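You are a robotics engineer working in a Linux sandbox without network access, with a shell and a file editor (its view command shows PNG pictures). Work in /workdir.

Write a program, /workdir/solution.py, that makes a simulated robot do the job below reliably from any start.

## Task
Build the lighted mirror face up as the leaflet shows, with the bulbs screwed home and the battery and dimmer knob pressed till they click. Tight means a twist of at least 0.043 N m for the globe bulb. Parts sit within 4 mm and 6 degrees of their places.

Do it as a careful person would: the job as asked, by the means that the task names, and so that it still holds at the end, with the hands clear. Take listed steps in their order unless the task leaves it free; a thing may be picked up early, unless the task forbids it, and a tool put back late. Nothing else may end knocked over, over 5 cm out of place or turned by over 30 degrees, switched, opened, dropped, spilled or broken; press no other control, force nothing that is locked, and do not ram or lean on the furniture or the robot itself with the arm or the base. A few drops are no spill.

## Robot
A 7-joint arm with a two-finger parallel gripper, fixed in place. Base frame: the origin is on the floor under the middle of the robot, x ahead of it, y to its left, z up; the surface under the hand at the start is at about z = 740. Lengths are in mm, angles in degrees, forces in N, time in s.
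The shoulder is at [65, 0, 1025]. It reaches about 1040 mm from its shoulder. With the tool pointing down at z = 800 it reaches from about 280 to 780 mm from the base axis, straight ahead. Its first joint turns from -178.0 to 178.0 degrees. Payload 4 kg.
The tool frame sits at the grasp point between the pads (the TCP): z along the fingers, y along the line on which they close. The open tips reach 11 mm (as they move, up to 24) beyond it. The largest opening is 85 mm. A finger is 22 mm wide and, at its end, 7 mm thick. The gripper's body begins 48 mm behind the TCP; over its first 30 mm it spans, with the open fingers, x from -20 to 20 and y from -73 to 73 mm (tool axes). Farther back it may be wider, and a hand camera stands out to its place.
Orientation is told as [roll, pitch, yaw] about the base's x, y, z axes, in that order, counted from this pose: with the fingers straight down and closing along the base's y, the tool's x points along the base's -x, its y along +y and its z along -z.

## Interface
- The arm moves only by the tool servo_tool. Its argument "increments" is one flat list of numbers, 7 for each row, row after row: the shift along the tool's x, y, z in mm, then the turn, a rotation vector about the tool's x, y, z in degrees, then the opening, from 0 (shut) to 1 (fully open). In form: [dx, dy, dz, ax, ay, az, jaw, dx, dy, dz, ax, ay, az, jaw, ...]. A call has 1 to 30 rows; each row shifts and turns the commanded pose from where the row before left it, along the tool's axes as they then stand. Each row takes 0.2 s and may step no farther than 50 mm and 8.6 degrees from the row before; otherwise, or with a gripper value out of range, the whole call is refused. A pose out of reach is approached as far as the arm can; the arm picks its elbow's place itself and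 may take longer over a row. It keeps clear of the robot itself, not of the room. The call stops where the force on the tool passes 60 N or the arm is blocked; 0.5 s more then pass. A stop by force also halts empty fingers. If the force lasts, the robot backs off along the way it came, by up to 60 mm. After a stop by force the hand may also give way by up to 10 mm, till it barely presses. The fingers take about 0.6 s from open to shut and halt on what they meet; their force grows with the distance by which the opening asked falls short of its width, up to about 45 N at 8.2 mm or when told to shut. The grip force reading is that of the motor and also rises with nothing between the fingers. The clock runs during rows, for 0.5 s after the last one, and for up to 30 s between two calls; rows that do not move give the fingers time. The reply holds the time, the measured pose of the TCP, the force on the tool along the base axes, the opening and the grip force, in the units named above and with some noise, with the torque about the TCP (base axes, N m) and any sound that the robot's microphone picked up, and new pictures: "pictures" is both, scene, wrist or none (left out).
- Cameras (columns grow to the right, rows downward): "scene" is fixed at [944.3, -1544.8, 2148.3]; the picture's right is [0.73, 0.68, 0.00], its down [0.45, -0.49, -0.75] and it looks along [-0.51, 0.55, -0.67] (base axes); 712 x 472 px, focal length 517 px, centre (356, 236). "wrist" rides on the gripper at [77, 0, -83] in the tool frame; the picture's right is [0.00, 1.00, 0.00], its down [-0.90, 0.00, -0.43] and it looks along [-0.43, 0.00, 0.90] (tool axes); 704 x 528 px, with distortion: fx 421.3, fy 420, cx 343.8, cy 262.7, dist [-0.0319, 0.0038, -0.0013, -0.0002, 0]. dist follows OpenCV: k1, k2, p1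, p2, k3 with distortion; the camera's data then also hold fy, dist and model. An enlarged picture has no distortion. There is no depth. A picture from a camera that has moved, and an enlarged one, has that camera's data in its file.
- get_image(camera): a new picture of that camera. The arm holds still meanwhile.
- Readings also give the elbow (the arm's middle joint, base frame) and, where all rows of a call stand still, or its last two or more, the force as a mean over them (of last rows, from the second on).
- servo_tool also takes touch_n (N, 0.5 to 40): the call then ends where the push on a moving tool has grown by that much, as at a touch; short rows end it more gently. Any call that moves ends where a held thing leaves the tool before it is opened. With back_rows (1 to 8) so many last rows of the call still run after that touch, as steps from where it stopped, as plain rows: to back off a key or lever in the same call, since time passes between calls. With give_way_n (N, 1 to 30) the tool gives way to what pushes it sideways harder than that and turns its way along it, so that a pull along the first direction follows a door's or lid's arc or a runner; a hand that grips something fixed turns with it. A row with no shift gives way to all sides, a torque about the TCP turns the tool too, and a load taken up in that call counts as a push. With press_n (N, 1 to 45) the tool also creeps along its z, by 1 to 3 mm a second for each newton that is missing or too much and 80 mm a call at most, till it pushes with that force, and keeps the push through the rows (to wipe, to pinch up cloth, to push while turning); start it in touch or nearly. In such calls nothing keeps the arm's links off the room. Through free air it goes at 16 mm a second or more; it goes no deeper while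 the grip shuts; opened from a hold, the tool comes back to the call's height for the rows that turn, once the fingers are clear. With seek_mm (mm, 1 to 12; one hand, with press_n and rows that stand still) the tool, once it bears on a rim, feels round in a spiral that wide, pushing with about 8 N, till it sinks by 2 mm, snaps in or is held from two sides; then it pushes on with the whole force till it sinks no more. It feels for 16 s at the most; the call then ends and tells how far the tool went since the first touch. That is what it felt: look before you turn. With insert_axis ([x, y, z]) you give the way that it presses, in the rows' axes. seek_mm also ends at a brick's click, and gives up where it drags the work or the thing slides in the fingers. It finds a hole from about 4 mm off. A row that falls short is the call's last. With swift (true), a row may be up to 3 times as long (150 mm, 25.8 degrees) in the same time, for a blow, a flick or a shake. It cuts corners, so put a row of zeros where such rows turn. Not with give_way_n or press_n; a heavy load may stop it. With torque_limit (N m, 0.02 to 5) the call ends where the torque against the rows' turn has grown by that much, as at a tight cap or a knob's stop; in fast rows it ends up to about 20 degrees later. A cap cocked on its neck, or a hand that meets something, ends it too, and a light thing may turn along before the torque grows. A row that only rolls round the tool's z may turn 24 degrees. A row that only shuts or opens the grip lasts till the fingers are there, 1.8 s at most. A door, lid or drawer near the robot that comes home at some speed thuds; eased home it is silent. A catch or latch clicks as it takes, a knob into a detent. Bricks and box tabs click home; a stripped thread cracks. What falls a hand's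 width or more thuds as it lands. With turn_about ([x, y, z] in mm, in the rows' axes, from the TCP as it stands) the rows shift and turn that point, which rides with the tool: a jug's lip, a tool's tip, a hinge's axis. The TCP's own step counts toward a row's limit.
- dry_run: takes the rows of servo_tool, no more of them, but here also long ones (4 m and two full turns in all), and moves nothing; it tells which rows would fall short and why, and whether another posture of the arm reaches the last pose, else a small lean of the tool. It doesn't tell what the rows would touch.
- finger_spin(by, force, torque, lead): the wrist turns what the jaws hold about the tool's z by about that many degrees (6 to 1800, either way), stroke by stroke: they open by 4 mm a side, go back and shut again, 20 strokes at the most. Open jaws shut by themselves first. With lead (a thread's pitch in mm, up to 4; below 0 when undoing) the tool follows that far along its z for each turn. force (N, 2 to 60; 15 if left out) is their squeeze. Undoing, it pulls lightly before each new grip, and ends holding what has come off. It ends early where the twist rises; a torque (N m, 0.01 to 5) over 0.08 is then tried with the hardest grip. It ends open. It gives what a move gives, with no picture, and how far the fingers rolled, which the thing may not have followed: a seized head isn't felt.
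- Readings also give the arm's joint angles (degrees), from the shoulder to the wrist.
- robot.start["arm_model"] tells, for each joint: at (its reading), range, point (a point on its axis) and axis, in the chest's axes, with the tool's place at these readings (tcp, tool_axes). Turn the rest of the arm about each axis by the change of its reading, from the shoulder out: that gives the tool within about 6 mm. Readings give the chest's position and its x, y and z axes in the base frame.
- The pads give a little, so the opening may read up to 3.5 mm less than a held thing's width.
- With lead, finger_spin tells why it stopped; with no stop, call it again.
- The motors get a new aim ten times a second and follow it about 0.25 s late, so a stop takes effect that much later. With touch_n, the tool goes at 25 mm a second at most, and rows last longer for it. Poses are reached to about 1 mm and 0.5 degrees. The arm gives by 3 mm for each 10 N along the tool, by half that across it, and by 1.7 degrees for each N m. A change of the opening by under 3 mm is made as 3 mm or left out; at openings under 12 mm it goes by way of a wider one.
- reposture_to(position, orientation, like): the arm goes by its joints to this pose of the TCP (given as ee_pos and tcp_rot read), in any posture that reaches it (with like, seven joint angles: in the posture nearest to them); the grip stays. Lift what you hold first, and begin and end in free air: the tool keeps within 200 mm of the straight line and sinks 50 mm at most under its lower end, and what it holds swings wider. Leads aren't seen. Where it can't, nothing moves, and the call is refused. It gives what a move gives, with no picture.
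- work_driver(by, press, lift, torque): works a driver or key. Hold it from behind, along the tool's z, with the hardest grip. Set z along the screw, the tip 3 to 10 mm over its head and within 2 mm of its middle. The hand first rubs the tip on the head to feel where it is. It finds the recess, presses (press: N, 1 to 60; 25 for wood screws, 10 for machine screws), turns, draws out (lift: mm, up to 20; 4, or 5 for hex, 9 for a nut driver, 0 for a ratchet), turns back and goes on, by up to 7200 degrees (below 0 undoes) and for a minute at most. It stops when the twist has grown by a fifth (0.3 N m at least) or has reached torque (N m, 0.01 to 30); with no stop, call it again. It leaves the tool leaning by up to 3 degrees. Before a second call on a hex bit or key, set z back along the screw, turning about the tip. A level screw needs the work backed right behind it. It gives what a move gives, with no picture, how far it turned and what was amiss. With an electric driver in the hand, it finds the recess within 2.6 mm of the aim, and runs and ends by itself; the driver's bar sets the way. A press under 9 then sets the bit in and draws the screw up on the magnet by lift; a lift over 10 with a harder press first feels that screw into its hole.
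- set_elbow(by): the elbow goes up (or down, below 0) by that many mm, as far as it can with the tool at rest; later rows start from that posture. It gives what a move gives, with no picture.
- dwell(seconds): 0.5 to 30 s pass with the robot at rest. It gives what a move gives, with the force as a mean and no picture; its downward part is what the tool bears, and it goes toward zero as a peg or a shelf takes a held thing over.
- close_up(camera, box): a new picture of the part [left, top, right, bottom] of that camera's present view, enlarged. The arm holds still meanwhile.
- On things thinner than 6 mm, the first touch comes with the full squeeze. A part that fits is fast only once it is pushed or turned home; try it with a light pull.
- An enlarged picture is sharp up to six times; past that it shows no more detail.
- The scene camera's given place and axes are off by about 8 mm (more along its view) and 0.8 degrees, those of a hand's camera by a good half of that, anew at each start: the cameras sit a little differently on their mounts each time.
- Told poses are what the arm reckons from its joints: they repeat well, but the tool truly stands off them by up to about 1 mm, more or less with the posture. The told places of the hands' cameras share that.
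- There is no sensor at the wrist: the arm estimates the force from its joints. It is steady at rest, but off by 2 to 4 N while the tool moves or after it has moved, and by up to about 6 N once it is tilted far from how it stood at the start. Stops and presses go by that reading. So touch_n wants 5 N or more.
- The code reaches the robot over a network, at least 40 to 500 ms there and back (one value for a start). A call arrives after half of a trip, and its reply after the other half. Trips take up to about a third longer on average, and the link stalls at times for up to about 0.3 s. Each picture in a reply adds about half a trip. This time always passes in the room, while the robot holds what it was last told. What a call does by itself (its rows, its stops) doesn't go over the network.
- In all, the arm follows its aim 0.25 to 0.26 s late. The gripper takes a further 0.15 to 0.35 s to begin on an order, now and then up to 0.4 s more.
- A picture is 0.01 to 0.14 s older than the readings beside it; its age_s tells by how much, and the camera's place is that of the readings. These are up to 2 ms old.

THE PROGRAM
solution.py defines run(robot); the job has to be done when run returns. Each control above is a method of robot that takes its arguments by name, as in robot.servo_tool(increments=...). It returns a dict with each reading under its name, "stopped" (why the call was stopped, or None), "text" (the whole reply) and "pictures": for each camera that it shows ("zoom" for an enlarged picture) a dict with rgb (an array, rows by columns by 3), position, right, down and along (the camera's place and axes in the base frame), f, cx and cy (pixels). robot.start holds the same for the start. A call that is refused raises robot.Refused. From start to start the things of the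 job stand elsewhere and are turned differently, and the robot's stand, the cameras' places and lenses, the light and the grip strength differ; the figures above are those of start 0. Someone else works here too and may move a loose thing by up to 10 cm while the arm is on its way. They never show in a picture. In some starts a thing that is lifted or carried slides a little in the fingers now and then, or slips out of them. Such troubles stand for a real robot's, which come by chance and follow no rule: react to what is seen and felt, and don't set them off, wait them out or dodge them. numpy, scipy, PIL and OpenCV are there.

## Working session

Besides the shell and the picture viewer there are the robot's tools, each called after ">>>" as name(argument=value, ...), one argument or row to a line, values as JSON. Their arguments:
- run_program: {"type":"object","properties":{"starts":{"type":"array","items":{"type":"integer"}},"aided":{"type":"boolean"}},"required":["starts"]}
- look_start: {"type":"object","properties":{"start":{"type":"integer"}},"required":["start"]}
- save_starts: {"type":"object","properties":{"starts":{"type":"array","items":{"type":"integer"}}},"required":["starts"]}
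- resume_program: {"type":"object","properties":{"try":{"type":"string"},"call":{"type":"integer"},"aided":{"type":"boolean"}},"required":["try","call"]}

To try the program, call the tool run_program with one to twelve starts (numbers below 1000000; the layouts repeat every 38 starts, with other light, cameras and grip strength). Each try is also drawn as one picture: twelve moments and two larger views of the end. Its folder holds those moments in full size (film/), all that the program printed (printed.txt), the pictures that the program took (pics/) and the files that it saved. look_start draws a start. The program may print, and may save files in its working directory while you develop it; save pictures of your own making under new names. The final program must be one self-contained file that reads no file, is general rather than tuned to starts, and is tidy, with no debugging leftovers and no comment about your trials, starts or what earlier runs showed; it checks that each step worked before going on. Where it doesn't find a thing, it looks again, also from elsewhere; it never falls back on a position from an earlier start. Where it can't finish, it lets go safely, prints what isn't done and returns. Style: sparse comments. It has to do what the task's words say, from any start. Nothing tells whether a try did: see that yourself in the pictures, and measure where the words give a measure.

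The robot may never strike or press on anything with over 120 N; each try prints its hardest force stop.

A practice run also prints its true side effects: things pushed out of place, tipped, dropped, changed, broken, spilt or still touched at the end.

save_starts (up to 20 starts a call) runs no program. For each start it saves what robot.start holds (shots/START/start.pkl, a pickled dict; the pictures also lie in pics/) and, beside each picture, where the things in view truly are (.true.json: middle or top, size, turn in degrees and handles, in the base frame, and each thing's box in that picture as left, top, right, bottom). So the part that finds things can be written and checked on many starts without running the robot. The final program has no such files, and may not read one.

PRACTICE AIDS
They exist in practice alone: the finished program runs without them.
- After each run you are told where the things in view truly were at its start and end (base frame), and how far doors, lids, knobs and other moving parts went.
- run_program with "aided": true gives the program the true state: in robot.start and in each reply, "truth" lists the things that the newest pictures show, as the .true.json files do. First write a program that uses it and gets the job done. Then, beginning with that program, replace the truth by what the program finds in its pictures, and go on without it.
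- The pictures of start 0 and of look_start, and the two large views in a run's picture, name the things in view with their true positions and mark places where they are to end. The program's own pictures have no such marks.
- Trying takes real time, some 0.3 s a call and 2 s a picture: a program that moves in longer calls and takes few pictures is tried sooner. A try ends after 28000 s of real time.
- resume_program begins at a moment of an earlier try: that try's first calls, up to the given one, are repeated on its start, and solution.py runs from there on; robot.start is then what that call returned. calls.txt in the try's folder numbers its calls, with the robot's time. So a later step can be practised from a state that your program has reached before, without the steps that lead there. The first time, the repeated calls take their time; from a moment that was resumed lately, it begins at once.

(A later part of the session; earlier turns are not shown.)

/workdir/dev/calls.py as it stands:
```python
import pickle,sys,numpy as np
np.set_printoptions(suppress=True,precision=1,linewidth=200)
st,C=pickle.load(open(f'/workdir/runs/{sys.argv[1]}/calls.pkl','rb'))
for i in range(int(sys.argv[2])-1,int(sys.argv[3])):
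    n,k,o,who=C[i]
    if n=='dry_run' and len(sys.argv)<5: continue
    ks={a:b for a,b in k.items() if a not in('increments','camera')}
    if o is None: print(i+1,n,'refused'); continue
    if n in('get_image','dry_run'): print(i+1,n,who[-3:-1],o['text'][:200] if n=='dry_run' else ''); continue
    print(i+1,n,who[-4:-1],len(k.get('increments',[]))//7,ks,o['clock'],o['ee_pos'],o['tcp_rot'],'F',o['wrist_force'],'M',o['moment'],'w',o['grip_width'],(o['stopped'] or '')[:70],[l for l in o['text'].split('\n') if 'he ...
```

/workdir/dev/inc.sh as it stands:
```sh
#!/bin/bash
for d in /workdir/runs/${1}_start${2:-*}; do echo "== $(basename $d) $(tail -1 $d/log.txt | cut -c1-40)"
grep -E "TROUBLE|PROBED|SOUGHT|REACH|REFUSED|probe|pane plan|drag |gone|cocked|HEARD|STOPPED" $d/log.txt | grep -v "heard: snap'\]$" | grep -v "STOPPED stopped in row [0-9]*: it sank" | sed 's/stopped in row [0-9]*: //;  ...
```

>>> run_program(
  starts=[92,93,95,97,102,105,106,107,108,110,112,113],
  aided=true,
)

```text
start 92: the program ran to its end; ended at 1545 s after 730 calls; force stops 0; side effects: none; picture: runs/037_start92/film.png
truly, at the start (base frame, mm): mirror housing middle [330.0, 612.0, 777.0], turned -45.0 degrees; mirror pane middle [103.0, 803.0, 771.0], turned -45.0 degrees; trim ring middle [395.0, 413.0, 753.0], turned -179.0 degrees; trim ring middle [459.0, 384.0, 753.0], turned -45.0 degrees; trim ring middle [507.0, 336.0, 753.0], turned -45.0 degrees; trim ring middle [326.0, 398.0, 753.0], turned -119.0 degrees; trim ring middle [356.0, 351.0, 753.0], turned 51.0 degrees; trim ring middle [488.0, 238.0, 753.0], turned 177.0 degrees; battery pack middle [243.0, 483.0, 754.0], turned -45.0 degrees; globe bulb middle [423.0, 436.0, 762.0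], turned -116.0 degrees; globe bulb middle [510.0, 432.0, 775.0], turned -45.0 degrees; globe bulb middle [589.0, 340.0, 762.0], turned -124.0 degrees; globe bulb middle [510.0, 531.0, 775.0], turned -45.0 degrees; globe bulb middle [614.0, 579.0, 756.0], turned -55.0 degrees; globe bulb middle [656.0, 444.0, 761.0], turned 82.0 degrees; black dimmer knob middle [168.0, 519.0, 754.0], turned -16.0 degrees
truly, at the end (base frame, mm): mirror housing middle [330.0, 611.0, 777.0], turned -45.0 degrees; mirror pane middle [329.0, 610.0, 787.0], turned -45.0 degrees; trim ring middle [208.0, 637.0, 796.0], turned -57.0 degrees; trim ring middle [403.0, 536.0, 796.0], turned -60.0 degrees; trim ring middle [355.0, 488.0, 796.0], turned 149.0 degrees; trim ring middle [256.0, 685.0, 796.0], turned -119.0 degrees; trim ring middle [304.0, 733.0, 796.0], turned 7.0 degrees; trim ring middle [452.0, 583.0, 796.0], turned -48.0 degrees; globe bulb middle [452.0, 584.0, 821.0], turned -102.0 degrees; globe bulb middle [305.0, 733.0, 821.0], turned 79.0 degrees; globe bulb middle [208.0, 638.0, 821.0], turned 80.0 degrees; globe bulb middle [256.0, 685.0, 821.0], turned 127.0 degrees; globe bulb middle [355.0, 488.0, 821.0], turned 146.0 degrees; globe bulb middle [404.0, 536.0, 821.0], turned -109.0 degrees; black dimmer knob middle [277.0, 559.0, 797.0], turned 87.0 degrees; project board middle [305.0, 587.0, 755.0], turned -45.0 degrees
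The mirror is built.

start 93: the program ran to its end; ended at 1351 s after 521 calls; force stops 0; side effects: none; picture: runs/037_start93/film.png
truly, at the start (base frame, mm): mirror housing middle [353.0, 427.0, 777.0], turned -45.0 degrees; mirror pane middle [128.0, 620.0, 771.0], turned -45.0 degrees; trim ring middle [273.0, 278.0, 753.0], turned 0.0 degrees; trim ring middle [516.0, 181.0, 753.0], turned 46.0 degrees; trim ring middle [561.0, 133.0, 753.0], turned 85.0 degrees; trim ring middle [357.0, 219.0, 753.0], turned -159.0 degrees; trim ring middle [428.0, 137.0, 753.0], turned 153.0 degrees; trim ring middle [475.0, 77.0, 753.0], turned -147.0 degrees; battery pack middle [191.0, 378.0, 754.0], turned -96.0 degrees; globe bulb middle [483.0, 296.0, 775.0], turned -45.0 degrees; globe bulb middle [532.0, 246.0, 775.0], turned -45.0 degrees; globe bulb middle [581.0, 196.0, 775.0], turned -45.0 degrees; globe bulb middle [689.0, 173.0, 762.0], turned -15.0 degrees; globe bulb middle [611.0, 371.0, 756.0], turned 7.0 degrees; globe bulb middle [668.0, 265.0, 762.0], turned -70.0 degrees
truly, at the end (base frame, mm): mirror housing middle [353.0, 428.0, 777.0], turned -45.0 degrees; mirror pane middle [353.0, 429.0, 787.0], turned -46.0 degrees; trim ring middle [328.0, 552.0, 796.0], turned -165.0 degrees; trim ring middle [230.0, 455.0, 796.0], turned 91.0 degrees; trim ring middle [378.0, 306.0, 796.0], turned 117.0 degrees; trim ring middle [475.0, 401.0, 796.0], turned 125.0 degrees; trim ring middle [280.0, 504.0, 796.0], turned -44.0 degrees; trim ring middle [426.0, 354.0, 796.0], turned -135.0 degrees; globe bulb middle [328.0, 551.0, 821.0], turned -60.0 degrees; globe bulb middle [475.0, 401.0, 821.0], turned -90.0 degrees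; globe bulb middle [279.0, 503.0, 821.0], turned -75.0 degrees; globe bulb middle [427.0, 354.0, 821.0], turned 73.0 degrees; globe bulb middle [378.0, 306.0, 821.0], turned -117.0 degrees; globe bulb middle [231.0, 456.0, 821.0], turned 36.0 degrees; black dimmer knob middle [300.0, 376.0, 797.0], turned 115.0 degrees; project board middle [328.0, 403.0, 755.0], turned -45.0 degrees
The mirror is built.

start 95: the program ran to its end; ended at 1359 s after 497 calls; force stops 0; side effects: none; picture: runs/037_start95/film.png
truly, at the start (base frame, mm): mirror housing middle [436.0, 436.0, 777.0], turned -45.0 degrees; mirror pane middle [209.0, 626.0, 771.0], turned -45.0 degrees; trim ring middle [656.0, 96.0, 753.0], turned 59.0 degrees; trim ring middle [565.0, 207.0, 753.0], turned -45.0 degrees; trim ring middle [613.0, 159.0, 753.0], turned -45.0 degrees; trim ring middle [371.0, 221.0, 750.0], turned -176.0 degrees; trim ring middle [505.0, 164.0, 753.0], turned -165.0 degrees; trim ring middle [552.0, 95.0, 753.0], turned 53.0 degrees; battery pack middle [310.0, 327.0, 754.0], turned -58.0 degrees; globe bulb middle [510.0, 253.0, 762.0], turned -49.0 degrees; globe bulb middle [616.0, 255.0, 775.0], turned -45.0 degrees; globe bulb middle [665.0, 206.0, 775.0], turned -45.0 degrees; globe bulb middle [763.0, 310.0, 757.0], turned 46.0 degrees; globe bulb middle [665.0, 305.0, 775.0], turned -45.0 degrees; globe bulb middle [715.0, 255.0, 775.0], turned -45.0 degrees; black dimmer knob middle [194.0, 397.0, 748.0], turned -19.0 degrees
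truly, at the end (base frame, mm): mirror housing middle [435.0, 435.0, 777.0], turned -45.0 degrees; mirror pane middle [435.0, 436.0, 787.0], turned -45.0 degrees; trim ring middle [460.0, 312.0, 796.0], turned 134.0 degrees; trim ring middle [509.0, 360.0, 796.0], turned 90.0 degrees; trim ring middle [313.0, 462.0, 796.0], turned 120.0 degrees; trim ring middle [409.0, 557.0, 796.0], turned 17.0 degrees; trim ring middle [556.0, 409.0, 796.0], turned -105.0 degrees; trim ring middle [361.0, 509.0, 796.0], turned 69.0 degrees; globe bulb middle [313.0, 461.0, 821.0], turned -32.0 degrees; globe bulb middle [409.0, 558.0, 821.0], turned -74.0 degrees; globe bulb middle [557.0, 409.0, 821.0], turned 91.0 degrees; globe bulb middle [461.0, 313.0, 821.0], turned 35.0 degrees; globe bulb middle [361.0, 509.0, 821.0], turned 106.0 degrees; globe bulb middle [509.0, 361.0, 821.0], turned 91.0 degrees; black dimmer knob middle [383.0, 383.0, 797.0], turned -49.0 degrees; project board middle [411.0, 411.0, 755.0], turned -45.0 degrees
The mirror is built.

start 97: the program ran to its end; ended at 1529 s after 843 calls; force stops 0; side effects: none; picture: runs/037_start97/film.png
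truly, at the start (base frame, mm): mirror housing middle [330.0, 612.0, 777.0], turned -45.0 degrees; mirror pane middle [103.0, 803.0, 771.0], turned -45.0 degrees; trim ring middle [308.0, 435.0, 753.0], turned 19.0 degrees; trim ring middle [459.0, 384.0, 753.0], turned -45.0 degrees; trim ring middle [530.0, 301.0, 753.0], turned 15.0 degrees; trim ring middle [290.0, 366.0, 750.0], turned 105.0 degrees; trim ring middle [382.0, 318.0, 753.0], turned -24.0 degrees; trim ring middle [456.0, 262.0, 753.0], turned -63.0 degrees; battery pack middle [192.0, 506.0, 754.0], turned 18.0 degrees; globe bulb middle [516.0, 233.0, 762.0], turned 36.0 degrees; globe bulb middle [510.0, 432.0, 775.0], turned -45.0 degrees; globe bulb middle [559.0, 383.0, 775.0], turned -45.0 degrees; globe bulb middle [656.0, 349.0, 762.0], turned 30.0 degrees; globe bulb middle [559.0, 482.0, 775.0], turned -45.0 degrees; globe bulb middle [609.0, 529.0, 756.0], turned -168.0 degrees; black dimmer knob middle [86.0, 582.0, 751.0], turned -107.0 degrees
truly, at the end (base frame, mm): mirror housing middle [330.0, 610.0, 777.0], turned -45.0 degrees; mirror pane middle [330.0, 611.0, 787.0], turned -45.0 degrees; trim ring middle [208.0, 637.0, 796.0], turned 152.0 degrees; trim ring middle [404.0, 535.0, 796.0], turned -60.0 degrees; trim ring middle [356.0, 488.0, 796.0], turned -151.0 degrees; trim ring middle [256.0, 685.0, 796.0], turned 60.0 degrees; trim ring middle [305.0, 732.0, 796.0], turned -69.0 degrees; trim ring middle [453.0, 583.0, 796.0], turned 93.0 degrees; globe bulb middle [404.0, 536.0, 821.0], turned -100.0 degrees; globe bulb middle [304.0, 733.0, 821.0], turned 19.0 degrees; globe bulb middle [256.0, 685.0, 821.0], turned 65.0 degrees; globe bulb middle [452.0,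 584.0, 821.0], turned 154.0 degrees; globe bulb middle [208.0, 637.0, 821.0], turned 90.0 degrees; globe bulb middle [356.0, 488.0, 821.0], turned -71.0 degrees; black dimmer knob middle [277.0, 558.0, 797.0], turned -152.0 degrees; project board middle [305.0, 587.0, 755.0], turned -45.0 degrees
The mirror is built.

start 102: the program ran to its end; ended at 1505 s after 712 calls; force stops 1, the hardest at 60 N; side effects: none; picture: runs/037_start102/film.png
truly, at the start (base frame, mm): mirror housing middle [400.0, 612.0, 777.0], turned -45.0 degrees; mirror pane middle [174.0, 803.0, 771.0], turned -45.0 degrees; trim ring middle [413.0, 311.0, 747.0], turned 32.0 degrees; trim ring middle [491.0, 419.0, 753.0], turned -3.0 degrees; trim ring middle [625.0, 303.0, 753.0], turned 134.0 degrees; trim ring middle [577.0, 223.0, 753.0], turned 129.0 degrees; trim ring middle [482.0, 326.0, 753.0], turned -58.0 degrees; trim ring middle [506.0, 259.0, 753.0], turned 74.0 degrees; battery pack middle [166.0, 596.0, 754.0], turned -71.0 degrees; globe bulb middle [531.0, 482.0, 775.0], turned -45.0 degrees; globe bulb middle [581.0, 432.0, 775.0], turned -45.0 degrees; globe bulb middle [589.0, 355.0, 762.0], turned 79.0 degrees; globe bulb middle [754.0, 405.0, 762.0], turned -46.0 degrees; globe bulb middle [630.0, 482.0, 775.0], turned -45.0 degrees; globe bulb middle [689.0, 383.0, 762.0], turned 20.0 degrees; black dimmer knob middle [286.0, 479.0, 754.0], turned 60.0 degrees
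truly, at the end (base frame, mm): mirror housing middle [403.0, 611.0, 777.0], turned -45.0 degrees; mirror pane middle [403.0, 612.0, 787.0], turned -44.0 degrees; trim ring middle [430.0, 490.0, 796.0], turned 135.0 degrees; trim ring middle [478.0, 538.0, 796.0], turned -172.0 degrees; trim ring middle [328.0, 686.0, 796.0], turned 17.0 degrees; trim ring middle [525.0, 586.0, 796.0], turned 118.0 degrees; globe bulb middle [526.0, 586.0, 821.0], turned -83.0 degrees; globe bulb middle [328.0, 685.0, 821.0], turned 126.0 degrees; globe bulb middle [376.0, 734.0, 821.0], turned -59.0 degrees; globe bulb middle [430.0, 489.0, 821.0], turned -174.0 degrees; globe bulb middle [478.0, 538.0, 821.0], turned 0.0 degrees; globe bulb middle [281.0, 637.0, 821.0], turned -18.0 degrees; black dimmer knob middle [351.0, 559.0, 797.0], turned -164.0 degrees; project board middle [375.0, 587.0, 755.0], turned -45.0 degrees; mirror leaflet middle [568.0, 806.0, 873.0], turned -49.0 degrees
The mirror is built.

start 105: the program ran to its end; ended at 1354 s after 455 calls; force stops 0; side effects: none; picture: runs/037_start105/film.png
truly, at the start (base frame, mm): mirror housing middle [436.0, 436.0, 777.0], turned -45.0 degrees; mirror pane middle [209.0, 626.0, 771.0], turned -45.0 degrees; trim ring middle [517.0, 255.0, 753.0], turned -45.0 degrees; trim ring middle [544.0, 102.0, 753.0], turned 163.0 degrees; trim ring middle [613.0, 159.0, 753.0], turned -45.0 degrees; trim ring middle [434.0, 201.0, 753.0], turned -85.0 degrees; trim ring middle [491.0, 135.0, 753.0], turned 159.0 degrees; trim ring middle [588.0, 57.0, 753.0], turned 94.0 degrees; battery pack middle [235.0, 412.0, 754.0], turned -131.0 degrees; globe bulb middle [566.0, 305.0, 775.0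], turned -45.0 degrees; globe bulb middle [616.0, 255.0, 775.0], turned -45.0 degrees; globe bulb middle [665.0, 206.0, 775.0], turned -45.0 degrees; globe bulb middle [738.0, 182.0, 762.0], turned -47.0 degrees; globe bulb middle [782.0, 283.0, 756.0], turned -111.0 degrees; globe bulb middle [715.0, 255.0, 775.0], turned -45.0 degrees; black dimmer knob middle [416.0, 275.0, 754.0], turned 37.0 degrees
truly, at the end (base frame, mm): mirror housing middle [435.0, 436.0, 777.0], turned -45.0 degrees; mirror pane middle [435.0, 436.0, 787.0], turned -46.0 degrees; trim ring middle [509.0, 360.0, 796.0], turned 104.0 degrees; trim ring middle [361.0, 510.0, 796.0], turned -2.0 degrees; trim ring middle [461.0, 314.0, 796.0], turned -30.0 degrees; trim ring middle [558.0, 409.0, 796.0], turned 77.0 degrees; trim ring middle [409.0, 558.0, 796.0], turned 99.0 degrees; trim ring middle [313.0, 462.0, 796.0], turned -72.0 degrees; globe bulb middle [409.0, 558.0, 821.0], turned 46.0 degrees; globe bulb middle [557.0, 409.0, 821.0], turned -28.0 degrees; globe bulb middle [361.0, 510.0, 821.0], turned 1.0 degrees; globe bulb middle [509.0, 361.0, 821.0], turned 126.0 degrees; globe bulb middle [461.0, 313.0, 821.0], turned -131.0 degrees; globe bulb middle [313.0, 462.0, 821.0], turned 1.0 degrees; black dimmer knob middle [382.0, 383.0, 797.0], turned -26.0 degrees; project board middle [411.0, 411.0, 755.0], turned -45.0 degrees
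The mirror is built.

start 106: the program ran to its end; ended at 1448 s after 531 calls; force stops 0; side effects: none; picture: runs/037_start106/film.png
truly, at the start (base frame, mm): mirror housing middle [330.0, 542.0, 777.0], turned -45.0 degrees; mirror pane middle [103.0, 733.0, 771.0], turned -45.0 degrees; trim ring middle [377.0, 337.0, 753.0], turned -43.0 degrees; trim ring middle [459.0, 313.0, 753.0], turned -45.0 degrees; trim ring middle [489.0, 263.0, 753.0], turned 152.0 degrees; trim ring middle [247.0, 436.0, 753.0], turned 159.0 degrees; trim ring middle [438.0, 211.0, 753.0], turned -166.0 degrees; trim ring middle [475.0, 158.0, 753.0], turned 32.0 degrees; battery pack middle [166.0, 473.0, 754.0], turned -1.0 degrees; globe bulb middle [268.0, 290.0, 755.0], turned -167.0 degrees; globe bulb middle [510.0, 361.0, 775.0], turned -45.0 degrees; globe bulb middle [538.0, 220.0, 762.0], turned -97.0 degrees; globe bulb middle [603.0, 545.0, 756.0], turned -94.0 degrees; globe bulb middle [656.0, 347.0, 762.0], turned 8.0 degrees; globe bulb middle [412.0, 280.0, 762.0], turned -27.0 degrees; project board middle [305.0, 517.0, 755.0], turned -45.0 degrees
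truly, at the end (base frame, mm): mirror housing middle [329.0, 542.0, 777.0], turned -45.0 degrees; mirror pane middle [329.0, 543.0, 787.0], turned -45.0 degrees; trim ring middle [254.0, 617.0, 796.0], turned 32.0 degrees; trim ring middle [355.0, 419.0, 796.0], turned 120.0 degrees; trim ring middle [403.0, 468.0, 796.0], turned -13.0 degrees; trim ring middle [207.0, 568.0, 796.0], turned -81.0 degrees; trim ring middle [302.0, 665.0, 796.0], turned -102.0 degrees; trim ring middle [451.0, 516.0, 796.0], turned 32.0 degrees; globe bulb middle [303.0, 664.0, 821.0], turned 123.0 degrees; globe bulb middle [254.0, 616.0, 821.0], turned -59.0 degrees; globe bulb middle [403.0, 468.0, 821.0], turned 145.0 degrees; globe bulb middle [354.0, 420.0, 821.0], turned 37.0 degrees; globe bulb middle [206.0, 568.0, 821.0], turned 125.0 degrees; globe bulb middle [451.0, 516.0, 821.0], turned 177.0 degrees; black dimmer knob middle [276.0, 490.0, 797.0], turned 88.0 degrees; project board middle [305.0, 517.0, 755.0], turned -45.0 degrees
The mirror is built.

start 107: the program ran to its end; ended at 1734 s after 667 calls; force stops 0; side effects: none; picture: runs/037_start107/film.png
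truly, at the start (base frame, mm): mirror housing middle [294.0, 436.0, 777.0], turned -45.0 degrees; mirror pane middle [68.0, 626.0, 771.0], turned -45.0 degrees; trim ring middle [377.0, 65.0, 747.0], turned -153.0 degrees; trim ring middle [397.0, 224.0, 753.0], turned -121.0 degrees; trim ring middle [459.0, 177.0, 753.0], turned 130.0 degrees; trim ring middle [293.0, 167.0, 752.0], turned 158.0 degrees; trim ring middle [463.0, 70.0, 753.0], turned 1.0 degrees; trim ring middle [424.0, 111.0, 753.0], turned -45.0 degrees; battery pack middle [225.0, 293.0, 754.0], turned 170.0 degrees; globe bulb middle [425.0, 305.0, 775.0], turned -45.0 degrees; globe bulb middle [474.0, 255.0, 775.0], turned -45.0 degrees; globe bulb middle [611.0, 236.0, 766.0], turned -75.0 degrees; globe bulb middle [632.0, 300.0, 756.0], turned -87.0 degrees; globe bulb middle [520.0, 396.0, 756.0], turned 66.0 degrees; globe bulb middle [364.0, 160.0, 762.0], turned 116.0 degrees; black dimmer knob middle [118.0, 415.0, 754.0], turned 135.0 degrees
truly, at the end (base frame, mm): mirror housing middle [294.0, 435.0, 777.0], turned -45.0 degrees; mirror pane middle [294.0, 435.0, 787.0], turned -46.0 degrees; trim ring middle [416.0, 409.0, 796.0], turned 148.0 degrees; trim ring middle [368.0, 360.0, 796.0], turned 59.0 degrees; trim ring middle [320.0, 313.0, 796.0], turned 130.0 degrees; trim ring middle [268.0, 558.0, 796.0], turned -110.0 degrees; trim ring middle [173.0, 462.0, 796.0], turned 45.0 degrees; trim ring middle [220.0, 510.0, 796.0], turned 29.0 degrees; globe bulb middle [416.0, 408.0, 821.0], turned 92.0 degrees; globe bulb middle [368.0, 360.0, 821.0], turned 16.0 degrees; globe bulb middle [172.0, 462.0, 821.0], turned 178.0 degrees; globe bulb middle [319.0, 313.0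, 821.0], turned -83.0 degrees; globe bulb middle [221.0, 510.0, 821.0], turned -168.0 degrees; globe bulb middle [269.0, 558.0, 821.0], turned -24.0 degrees; black dimmer knob middle [241.0, 383.0, 797.0], turned 60.0 degrees; project board middle [269.0, 411.0, 755.0], turned -45.0 degrees
The mirror is built.

start 108: the program ran to its end; ended at 1353 s after 540 calls; force stops 0; side effects: none; picture: runs/037_start108/film.png
truly, at the start (base frame, mm): mirror housing middle [259.0, 471.0, 777.0], turned -45.0 degrees; mirror pane middle [33.0, 662.0, 771.0], turned -45.0 degrees; trim ring middle [340.0, 310.0, 753.0], turned 14.0 degrees; trim ring middle [388.0, 243.0, 753.0], turned -45.0 degrees; trim ring middle [436.0, 194.0, 753.0], turned -45.0 degrees; trim ring middle [331.0, 112.0, 747.0], turned -111.0 degrees; trim ring middle [313.0, 227.0, 753.0], turned -166.0 degrees; trim ring middle [388.0, 146.0, 753.0], turned -45.0 degrees; battery pack middle [172.0, 305.0, 754.0], turned -7.0 degrees; globe bulb middle [390.0, 340.0, 775.0], turned -45.0 degrees; globe bulb middle [439.0, 291.0, 775.0], turned -45.0 degrees; globe bulb middle [502.0, 205.0, 762.0], turned -133.0 degrees; globe bulb middle [580.0, 394.0, 756.0], turned 96.0 degrees; globe bulb middle [489.0, 340.0, 775.0], turned -45.0 degrees; globe bulb middle [538.0, 291.0, 775.0], turned -45.0 degrees; project board middle [234.0, 446.0, 755.0], turned -45.0 degrees
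truly, at the end (base frame, mm): mirror housing middle [259.0, 471.0, 777.0], turned -45.0 degrees; mirror pane middle [259.0, 472.0, 787.0], turned -45.0 degrees; trim ring middle [137.0, 497.0, 796.0], turned -152.0 degrees; trim ring middle [381.0, 445.0, 796.0], turned 120.0 degrees; trim ring middle [333.0, 397.0, 796.0], turned 15.0 degrees; trim ring middle [233.0, 593.0, 796.0], turned 7.0 degrees; trim ring middle [184.0, 545.0, 796.0], turned -106.0 degrees; trim ring middle [285.0, 350.0, 796.0], turned -39.0 degrees; globe bulb middle [233.0, 593.0, 821.0], turned -29.0 degrees; globe bulb middle [185.0, 545.0, 821.0], turned 122.0 degrees; globe bulb middle [285.0, 349.0, 821.0], turned 63.0 degrees; globe bulb middle [333.0, 397.0, 821.0], turned 48.0 degrees; globe bulb middle [381.0, 445.0, 821.0], turned -59.0 degrees; globe bulb middle [136.0, 497.0, 821.0], turned -58.0 degrees; black dimmer knob middle [206.0, 419.0, 797.0], turned -138.0 degrees; project board middle [234.0, 446.0, 755.0], turned -45.0 degrees
The mirror is built.

start 110: the program ran to its end; ended at 1387 s after 498 calls; force stops 0; side effects: none; picture: runs/037_start110/film.png
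truly, at the start (base frame, mm): mirror housing middle [471.0, 471.0, 777.0], turned -45.0 degrees; mirror pane middle [245.0, 662.0, 771.0], turned -45.0 degrees; trim ring middle [511.0, 239.0, 753.0], turned 140.0 degrees; trim ring middle [600.0, 243.0, 753.0], turned -45.0 degrees; trim ring middle [648.0, 194.0, 753.0], turned -45.0 degrees; trim ring middle [608.0, 61.0, 751.0], turned 169.0 degrees; trim ring middle [552.0, 194.0, 753.0], turned -45.0 degrees; trim ring middle [600.0, 146.0, 753.0], turned -45.0 degrees; battery pack middle [275.0, 381.0, 752.0], turned -34.0 degrees; globe bulb middle [685.0, 133.0, 762.0], turned -140.0 degrees; globe bulb middle [651.0, 291.0, 775.0], turned -45.0 degrees; globe bulb middle [701.0, 241.0, 775.0], turned -45.0 degrees; globe bulb middle [651.0, 390.0, 775.0], turned -45.0 degrees; globe bulb middle [701.0, 340.0, 775.0], turned -45.0 degrees; globe bulb middle [797.0, 279.0, 762.0], turned 21.0 degrees; black dimmer knob middle [225.0, 503.0, 754.0], turned -53.0 degrees
truly, at the end (base frame, mm): mirror housing middle [472.0, 471.0, 777.0], turned -45.0 degrees; mirror pane middle [471.0, 472.0, 787.0], turned -45.0 degrees; trim ring middle [445.0, 594.0, 796.0], turned -70.0 degrees; trim ring middle [349.0, 497.0, 796.0], turned -60.0 degrees; trim ring middle [498.0, 349.0, 796.0], turned 45.0 degrees; trim ring middle [397.0, 546.0, 796.0], turned 126.0 degrees; trim ring middle [594.0, 445.0, 796.0], turned 30.0 degrees; trim ring middle [546.0, 397.0, 796.0], turned -60.0 degrees; globe bulb middle [349.0, 497.0, 821.0], turned 95.0 degrees; globe bulb middle [445.0, 593.0, 821.0], turned 106.0 degrees; globe bulb middle [594.0, 445.0, 821.0], turned 77.0 degrees; globe bulb middle [397.0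, 545.0, 821.0], turned -43.0 degrees; globe bulb middle [546.0, 397.0, 821.0], turned 31.0 degrees; globe bulb middle [498.0, 349.0, 821.0], turned -102.0 degrees; black dimmer knob middle [419.0, 419.0, 797.0], turned 30.0 degrees; project board middle [447.0, 446.0, 755.0], turned -45.0 degrees
The mirror is built.

start 112: the program ran to its end; ended at 1345 s after 545 calls; force stops 0; side effects: none; picture: runs/037_start112/film.png
truly, at the start (base frame, mm): mirror housing middle [398.0, 542.0, 777.0], turned -46.0 degrees; mirror pane middle [175.0, 737.0, 771.0], turned -46.0 degrees; trim ring middle [476.0, 361.0, 753.0], turned -46.0 degrees; trim ring middle [523.0, 312.0, 753.0], turned -46.0 degrees; trim ring middle [559.0, 173.0, 753.0], turned 169.0 degrees; trim ring middle [400.0, 280.0, 753.0], turned 66.0 degrees; trim ring middle [492.0, 256.0, 753.0], turned 50.0 degrees; trim ring middle [522.0, 215.0, 753.0], turned -46.0 degrees; battery pack middle [124.0, 582.0, 754.0], turned -129.0 degrees; globe bulb middle [527.0, 409.0, 775.0], turned -46.0 degrees; globe bulb middle [575.0, 359.0, 775.0], turned -46.0 degrees; globe bulb middle [624.0, 308.0, 775.0], turned -46.0 degrees; globe bulb middle [729.0, 445.0, 756.0], turned -20.0 degrees; globe bulb middle [590.0, 266.0, 762.0], turned 112.0 degrees; globe bulb middle [701.0, 319.0, 762.0], turned -140.0 degrees; black dimmer knob middle [211.0, 464.0, 753.0], turned 146.0 degrees
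truly, at the end (base frame, mm): mirror housing middle [398.0, 542.0, 777.0], turned -46.0 degrees; mirror pane middle [398.0, 543.0, 787.0], turned -46.0 degrees; trim ring middle [422.0, 419.0, 796.0], turned 118.0 degrees; trim ring middle [471.0, 466.0, 796.0], turned -131.0 degrees; trim ring middle [375.0, 664.0, 796.0], turned 95.0 degrees; trim ring middle [520.0, 513.0, 796.0], turned 51.0 degrees; trim ring middle [326.0, 618.0, 796.0], turned 119.0 degrees; globe bulb middle [520.0, 513.0, 821.0], turned 20.0 degrees; globe bulb middle [326.0, 617.0, 821.0], turned -15.0 degrees; globe bulb middle [471.0, 466.0, 821.0], turned 44.0 degrees; globe bulb middle [422.0, 419.0, 821.0], turned 162.0 degrees; globe bulb middle [375.0, 664.0, 821.0], turned -150.0 degrees; globe bulb middle [277.0, 571.0, 821.0], turned 155.0 degrees; black dimmer knob middle [345.0, 490.0, 797.0], turned -91.0 degrees; project board middle [373.0, 518.0, 755.0], turned -46.0 degrees; mirror leaflet middle [543.0, 764.0, 873.0], turned -38.0 degrees
The mirror is built.

start 113: the program ran to its end; ended at 1594 s after 594 calls; force stops 0; side effects: none; picture: runs/037_start113/film.png
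truly, at the start (base frame, mm): mirror housing middle [365.0, 436.0, 777.0], turned -45.0 degrees; mirror pane middle [139.0, 626.0, 771.0], turned -45.0 degrees; trim ring middle [363.0, 154.0, 750.0], turned -111.0 degrees; trim ring middle [494.0, 207.0, 753.0], turned -45.0 degrees; trim ring middle [575.0, 146.0, 753.0], turned -25.0 degrees; trim ring middle [348.0, 260.0, 753.0], turned -18.0 degrees; trim ring middle [488.0, 126.0, 753.0], turned 91.0 degrees; trim ring middle [521.0, 67.0, 753.0], turned -161.0 degrees; battery pack middle [260.0, 296.0, 754.0], turned 172.0 degrees; globe bulb middle [400.0, 211.0, 762.0], turned -17.0 degrees; globe bulb middle [472.0, 259.0, 762.0], turned 68.0 degrees; globe bulb middle [595.0, 206.0, 775.0], turned -45.0 degrees; globe bulb middle [739.0, 312.0, 756.0], turned 26.0 degrees; globe bulb middle [439.0, 190.0, 762.0], turned 98.0 degrees; globe bulb middle [692.0, 329.0, 756.0], turned -93.0 degrees; black dimmer knob middle [90.0, 443.0, 753.0], turned -161.0 degrees
truly, at the end (base frame, mm): mirror housing middle [365.0, 435.0, 777.0], turned -45.0 degrees; mirror pane middle [365.0, 436.0, 787.0], turned -45.0 degrees; trim ring middle [339.0, 557.0, 796.0], turned -116.0 degrees; trim ring middle [243.0, 462.0, 796.0], turned 134.0 degrees; trim ring middle [391.0, 313.0, 796.0], turned -100.0 degrees; trim ring middle [487.0, 407.0, 796.0], turned 42.0 degrees; trim ring middle [291.0, 509.0, 796.0], turned 165.0 degrees; trim ring middle [438.0, 360.0, 796.0], turned 18.0 degrees; globe bulb middle [291.0, 509.0, 821.0], turned -63.0 degrees; globe bulb middle [439.0, 360.0, 821.0], turned -78.0 degrees; globe bulb middle [487.0, 408.0, 821.0], turned 91.0 degrees; globe bulb middle [390.0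, 312.0, 821.0], turned -116.0 degrees; globe bulb middle [339.0, 557.0, 821.0], turned -10.0 degrees; globe bulb middle [243.0, 461.0, 821.0], turned 162.0 degrees; black dimmer knob middle [312.0, 383.0, 797.0], turned -55.0 degrees; project board middle [340.0, 411.0, 755.0], turned -45.0 degrees
The mirror is built.
```

```bash
cd /workdir; cp solution.py /tmp/sol_v5.py; cp -r src /tmp/src_v5; sed -i 's/TROUBLE|PROBED/TROUBLE|NO ROUTE|REPLAN|PROBED/' dev/inc.sh; dev/inc.sh 037 '*' 16 | cut -c1-140
```

```text
== 037_start102 [712] real time 3457.85 cpu 92.03
[94] pane plan -30 15
[105] probe 1.3 [ 1.29  0.01 -0.19] [-1.15  0.09  0.78]
[117] TROUBLE fit_pane Trouble('the pane is not down on the housing') 
[128] pane plan -30 15
[139] probe 0.34 [-0.12  0.18  0.27] [-0.95  0.79  0.28]
[168] STOPPED the force on the tool passed its limit at 60 N (the readings are from after the stop)
[308] STOPPED the torque grew by the amount asked
[384] PROBED [ 0.58 -0.26  2.33] False [0.9, -0.4, 4.2]
[386] PROBED [1.08 1.64 2.33] False [0.6, -2.6, 2.2]
[388] PROBED [-1.22 -0.66  3.93] False [0.4, -1.9, 3.1]
[390] PROBED [1.88 0.64 1.73] True [1.3, -1.1, -0.9]
[392] PROBED [ 1.18 -0.16 -1.37] False [-0.5, -0.2, -0.8]
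[412] STOPPED the torque grew by the amount asked
== 037_start105 [455] real time 3060.33 cpu 83.56
[71] pane plan -45 25
[82] probe 0.39 [-0.37 -0.1  -0.07] [-0.69  0.04  0.27]
[102] TROUBLE install Trouble('the ring is not where it was') 
== 037_start106 [531] real time 3093.21 cpu 96.51
[72] pane plan -30 15
[83] probe 1.41 [ 1.38 -0.04 -0.28] [ 0.73 -0.69 -0.34]
[101] TROUBLE fit_pane Trouble('the pane is not down on the housing') 
[112] pane plan -30 15
[123] probe 0.45 [-0.24  0.08  0.37] [-0.17  0.51  0.76]
[272] PROBED [ 1.19 -0.52  0.86] True [2.6, -1.4, -1.3]
== 037_start107 [667] real time 3615.1 cpu 134.12
[82] drag [80.   -0.12  0.05] 10.0
[93] TROUBLE fit_pane Trouble('the bulb is not where it was') 
[133] pane plan -45 20
[144] probe 0.68 [ 0.6  -0.22  0.23] [2.01 1.5  2.84]
[322] PROBED [ 0.97 -1.84  1.93] True [-0.7, 0.2, -0.8]
[324] PROBED [-0.33  0.06  2.33] True [-0.9, 1.4, -2.0]
[326] PROBED [-0.63 -0.94 -0.07] False [0.5, 2.8, -1.5]
[397] STOPPED the arm has no room for the strokes
[402] TROUBLE fit_bulb Trouble('the bulb did not come tight') 
== 037_start108 [540] real time 3023.55 cpu 97.16
[71] pane plan -30 15
[82] probe 0.44 [-0.41 -0.15 -0.04] [-0.   -0.13 -0.64]
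[140] TROUBLE install Trouble('the ring was not gripped') 
[149] cocked ring@[106  64  68] t45 0.21
[176] cocked ring@[-102  -71   63] t43 0.22
[204] cocked ring@[103   8  70] t43 0.23
[231] cocked ring@[106 -72  67] t45 0.19
== 037_start110 [498] real time 3117.43 cpu 83.97
[75] pane plan -45 20
[86] probe 0.38 [ 0.31 -0.07 -0.21] [-0.32 -0.46 -0.09]
== 037_start112 [545] real time 2935.41 cpu 87.22
[73] pane plan -30 15
[84] probe 0.56 [-0.48  0.16 -0.22] [ 0.64 -0.91 -3.14]
[253] STOPPED the torque grew by the amount asked
[405] TROUBLE fit_bulb Trouble('the bulb has moved') 
== 037_start113 [594] real time 3195.62 cpu 97.81
[71] pane plan -45 25
[82] probe 0.35 [-0.12 -0.1   0.31] [0.48 0.86 0.61]
[260] PROBED [ 0.56 -1.9   2.4 ] True [-1.6, -0.2, 0.4]
[262] PROBED [-0.84  1.    3.5 ] True [-0.2, -1.8, -1.2]
[264] PROBED [-1.04 -1.4   1.6 ] True [-2.0, -0.8, -0.4]
[266] PROBED [1.56 1.3  4.1 ] True [0.1, -1.5, 0.1]
[268] PROBED [0.86 0.3  3.7 ] True [-2.5, -1.8, 1.5]
[270] PROBED [-1.94 -0.1   2.7 ] True [-0.6, -1.8, -0.6]
[273] SOUGHT [-0.74 -0.1  -2.1 ] it sank and bears again, or is held from two sides
[393] PROBED [ 0.65 -1.44  3.36] True [0.7, -0.8, 0.2]
[395] PROBED [-1.15  1.06  3.76] True [0.8, -0.6, 0.8]
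[397] PROBED [-0.35 -1.24  2.86] True [-0.3, -1.4, 1.1]
[399] PROBED [0.05 1.26 3.86] True [-0.3, -0.7, 2.1]
[401] PROBED [0.75 0.46 3.76] True [-0.4, -1.1, 0.2]
[403] PROBED [-1.65 -1.14  3.06] True [-0.4, -2.1, -0.2]
[406] SOUGHT [-0.15 -4.64 -1.54] it sank and bears again, or is held from two sides
== 037_start92 [730] real time 3394.53 cpu 137.48
[74] pane plan -30 15
[85] probe 0.38 [-0.03 -0.03 -0.37] [ 0.24 -0.3  -0.7 ]
[238] STOPPED the torque grew by the amount asked
[550] NO ROUTE bulb@[356 108  24] t63/62 err[-1.3 -0.7 -0.3] [ 0.26  0.01 -0.97] 102.75 29.28
[606] drag [ 22.93 -32.78  -0.03] 30.0
[623] drag [ 47.33 -16.12  -0.01] 20.0
== 037_start93 [521] real time 2957.78 cpu 93.68
[102] pane plan -45 25
[113] probe 0.91 [ 0.85 -0.24 -0.22] [0.36 1.48 2.75]
[125] TROUBLE fit_pane Trouble('the pane is not down on the housing') 
[136] pane plan -45 25
[147] probe 0.3 [-0.19  0.14 -0.19] [ 0.46  0.48 -0.65]
[226] STOPPED the held thing left the tool
[226] TROUBLE install Trouble('the held thing left the tool') 
== 037_start95 [497] real time 2978.65 cpu 88.21
[71] pane plan -45 25
[82] probe 0.3 [ 0.3  -0.   -0.01] [-0.18  0.24 -0.45]
[263] PROBED [ 1.22 -1.39  4.58] True [0.6, -0.4, 2.0]
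[265] PROBED [-1.48  1.01  0.38] False [1.6, 1.0, 2.9]
[358] TROUBLE fit_bulb Trouble('the fingers were stopped on their way to the bulb') 
== 037_start97 [843] real time 3353.92 cpu 103.4
[48] TROUBLE explore Trouble('the tray was not found') 
[124] pane plan -30 15
[135] probe 0.65 [-0.39  0.05 -0.52] [ 0.24 -0.04  0.54]
[158] REPLAN
[158] TROUBLE install Trouble('no way to put the ring in its place') 
[200] STOPPED the held thing left the tool
[200] HEARD ['heard: thud']
[200] TROUBLE install Trouble('the held thing left the tool') 
[317] TROUBLE fit_bulb Trouble('the bulb has moved') 
[325] NO ROUTE bulb@[255   1  42] t0/0 err[-0.7 -1.6 -0.9] [ 0.25 -0.   -0.97] -49.45 73.37
[421] STOPPED the torque grew by the amount asked
[439] NO ROUTE bulb@[325   2  43] t0/0 err[-0.  -0.8 -0.2] [-0.13  0.22 -0.97] -89.97 53.39
[443] NO ROUTE bulb@[325   2  43] t0/0 err[-0.  -0.8 -0.2] [-0.18  0.18 -0.97] -75.23 42.78
[447] NO ROUTE bulb@[325   2  43] t0/0 err[-0.  -0.8 -0.2] [-0.22  0.13 -0.97] -60.95 32.85
[451] NO ROUTE bulb@[325   2  43] t0/0 err[-0.  -0.8 -0.2] [-0.25  0.06 -0.97] -47.03 24.2
[527] STOPPED the torque grew by the amount asked
```

View /workdir/runs/037_start102/film.png

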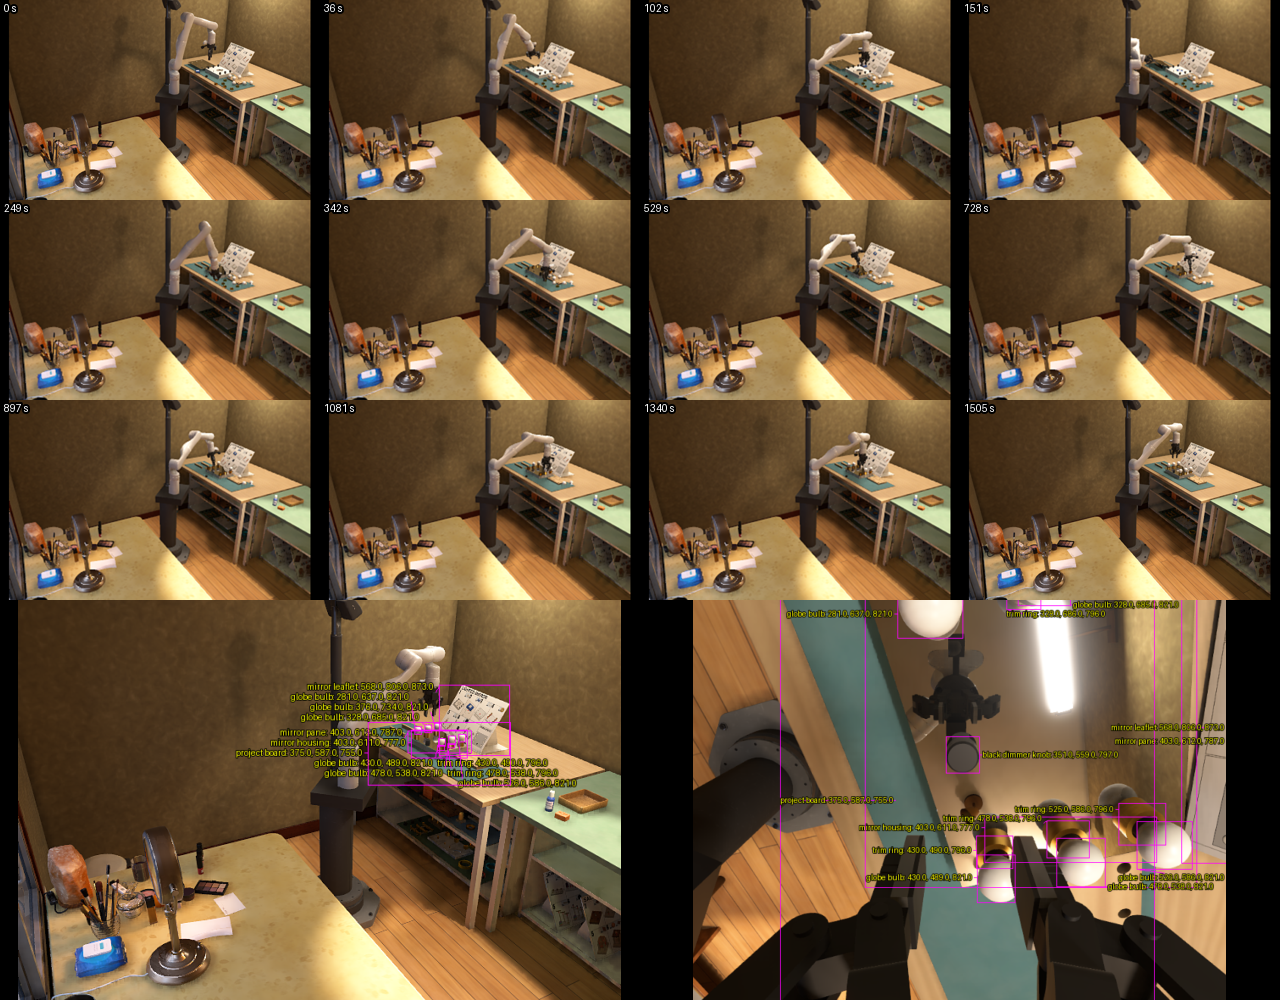

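```bash
cd /workdir; awk -F'[][]' '$2>=150 && $2<=176' runs/037_start102/log.txt | cut -c1-190; python dev/calls.py 037_start102 164 170 | cut -c1-260; echo; awk -F'[][]' '($2>=246 && $2<=280)||($2>=380&&$2<=425)' runs/037_start113/log.txt | grep -v PROBED | cut -c1-170
```

```text
[151] pane pane@[-1  1 49] t0/0 err[-0.2  0.3  0.4] yaw-0.1 0.58 [-1.22  0.28 -0.  ]
[151] track housing 0.72 [-0.16 -0.04  0.  ]
[151]    firm 0.72 [ 0. -0.  0.] housing@[ 0  0 46] t0/0 err[0.3 0.2 8.9] -44.8
[151] ===== ring 1 238.3
[154] pick ring@[ 222 -204    8] t1/0 err[-0.  -0.2  0.8] 0.82 moved [-0.14 -0.42  0.47] lean 24.0 jaw 50 roll 45.61 ease 41.08
[157] gripped 33.9 [-0.74  0.   22.08]
[161] in hand ring@[-104  -15   93] t2/1 err[ 0.2 -0.5  0.2] [0.78 0.71] change [0.08 0.58 0.58] [ 0.38 -1.27  0.04]
[161] track housing 0.63 [ 0.11 -0.44 -0.  ]
[161]    firm 0.67 [-0.03  0.09 -0.  ] housing@[ 1  0 46] t0/0 err[ 0.4 -0.2  8.9] -44.81
[164] in hand ring@[-104   68  103] t1/2 err[ 0.9 -0.6  1. ] [0.81 0.72] change [ 0.2   0.05 -0.14] [-0.23 -0.78  0.03]
[164] track housing 0.53 [ 0.44  0.1  -0.01]
[164]    firm 0.55 [-0.15 -0.05 -0.  ] housing@[ 1  0 46] t0/0 err[ 0.7 -0.1  8.9] -44.83
[167] lowered [ 0.57 -0.63  0.97] False [-0.5, -1.5, 3.6]
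[168] STOPPED stopped in row 1: the force on the tool passed its limit at 60 N (the readings are from after the stop); the commanded pose is now the measured one
[170] in seat ring@[-105   70   57] t1/0 err[ 0.7 -0.3  0.6] 0.93 0.93 [-0.68  1.51  0.69]
[170] ===== ring 2 263.2
[173] pick ring@[ 324 -176   13] t0/0 err[-0.3 -0.7 -0. ] 0.78 moved [-0.26 -0.85 -0.35] lean 12.0 jaw 50 roll -50.91 ease 85.91
[176] gripped 34.7 [-0.42  0.   20.61]
164 get_image ['install', 'insert'] 
165 servo_tool ['carry', 'follow', 'move'] 2 {} 256.2 [369.6, 729.0, 849.9] [0.4, 22.2, -134.5] F [-0.2, -1.1, 1.3] M [0.26, 0.02, 0.34] w 33.9  [] 
166 servo_tool ['carry', 'follow', 'move'] 2 {} 257.6 [367.3, 729.5, 841.6] [0.3, 21.0, -134.5] F [-0.6, -0.3, 0.6] M [0.21, -0.07, 0.25] w 33.9  [] 
167 servo_tool ['install', 'insert', 'move'] 9 {'touch_n': 7} 260.2 [368.7, 728.4, 818.0] [0.1, 22.0, -134.6] F [-0.5, -1.5, 3.6] M [0.31, 0.07, 0.36] w 33.9  [] 
168 servo_tool ['release', 'grip', 'stay'] 1 {} 261.6 [370.5, 730.1, 816.0] [0.0, 22.6, -134.7] F [0.6, -1.5, 0.7] M [0.34, 0.1, 0.22] w 44.5 stopped in row 1: the force on the tool passed its limit at 60 N (the  [] 
169 servo_tool ['release', 'back_off', 'move'] 4 {} 263.2 [357.7, 718.0, 857.2] [0.0, 22.6, -134.7] F [-0.2, 0.4, 0.2] M [0.15, -0.04, 0.18] w 44.5  [] 
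170 get_image ['persist', 'install'] 

[248] gripped 37.6 [-0.73  0.    9.02]
[252] in hand bulb@[165  68 178] t1/0 err[ 0.2 -0.3  0.3] [0.78 0.71] change [-1.03 -0.33  1.5 ] [ 0.63  1.12 -0.01]
[252] track housing 0.7 [ 0.2   0.51 -0.01]
[252]    firm 0.75 [-0.14  0.   -0.  ] housing@[ 0  1 46] t0/0 err[ 0.7 -0.   8.9] -45.22
[255] in hand bulb@[105  68 131] t5/1 err[ 0.3 -1.8  0.6] [0.65 0.6 ] change [-0.13 -0.01  0.49] [4.6  1.94 0.02]
[255] track housing 0.64 [ 0.23 -0.05 -0.01]
[255]    firm 0.7 [-0.14  0.02 -0.  ] housing@[ 0  1 46] t0/0 err[ 0.8 -0.1  8.9] -45.22
[258] lowered [ 0.16 -0.3   3.1 ] False [-1.0, -1.9, 6.4]
[272] lowered [-0.54 -0.6   2.7 ] True [-1.4, 0.2, -0.6]
[273] STOPPED stopped in row 10: it sank and bears again, or is held from two sides; the commanded pose is now the measured one
[273] SOUGHT [-0.74 -0.1  -2.1 ] stopped in row 10: it sank and bears again, or is held from two sides; the commanded pose is now the measured one
[276] in seat bulb@[105  68  99] t0/0 err[0.  0.3 1.9] 0.81 0.81 [-0.68 -0.59  8.79]
[280] spin None 400.0 [487.9 409.4 846. ] 54.0
[381] gripped 37.2 [0.69 0.   8.12]
[385] in hand bulb@[163  -1 177] t3/0 err[ 0.3 -0.8  0.5] [0.71 0.61] change [-1.15 -0.46  1.79] [ 2.69  2.11 -0.01]
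[385] track housing 0.65 [ 0.13  0.04 -0.01]
[385]    firm 0.75 [-0.17 -0.07 -0.  ] housing@[ 1  0 46] t0/0 err[ 0.2 -0.1  8.9] -45.18
[388] in hand bulb@[106  -1 131] t5/3 err[-0.4 -2.  -0.2] [0.7  0.64] change [-0.25  0.08  0.46] [4.96 1.04 0.  ]
[388] track housing 0.53 [ 0.18  0.16 -0.02]
[388]    firm 0.61 [-0.27 -0.05 -0.01] housing@[ 1  0 46] t0/0 err[ 0.1 -0.   8.8] -45.16
[391] lowered [-0.25 -0.44  3.56] True [0.0, -1.3, -0.6]
[405] lowered [-0.75  0.36  3.46] True [0.7, -2.2, 0.9]
[406] STOPPED stopped in row 10: it sank and bears again, or is held from two sides; the commanded pose is now the measured one
[406] SOUGHT [-0.15 -4.64 -1.54] stopped in row 10: it sank and bears again, or is held from two sides; the commanded pose is now the measured one
[410] in hand bulb@[ 44  13 174] t8/8 err[ 0.7 -0.7  0.4] [0.78 0.69] change [ 0.69  0.05 -1.24] [-6.63 -3.78 -0.01]
[410] track housing 0.58 [ 0.55  0.42 -0.01]
[410]    firm 0.54 [-0.06 -0.   -0.01] housing@[ 1  0 46] t0/0 err[ 0.6 -0.6  8.8] -45.2
[413] in hand bulb@[107  -1 132] t1/1 err[0.4 0.1 0.9] [0.8  0.72] change [ 0.08 -0.08 -0.18] [-0.76  0.05 -0.01]
[413] track housing 0.47 [ 0.31  0.04 -0.03]
[413]    firm 0.47 [-0.11 -0.03 -0.01] housing@[ 1  0 46] t0/0 err[ 0.8 -0.6  8.8] -45.24
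[416] lowered [-0.44 -0.42  0.28] False [1.5, -0.2, 2.2]
[419] in seat bulb@[107  -1  99] t0/0 err[ 1.  -0.4  2.4] 0.93 0.93 [ 1.11 -0.64  9.66]
[423] spin None 400.0 [439.1 360.3 845.3] 54.4
[424] spin None 400.0 [438.8 360.4 843.7] 54.4
[425] spin the twist at the wrist rose to the torque asked for 263.0 [438.5 360.6 842.1] 54.0
```

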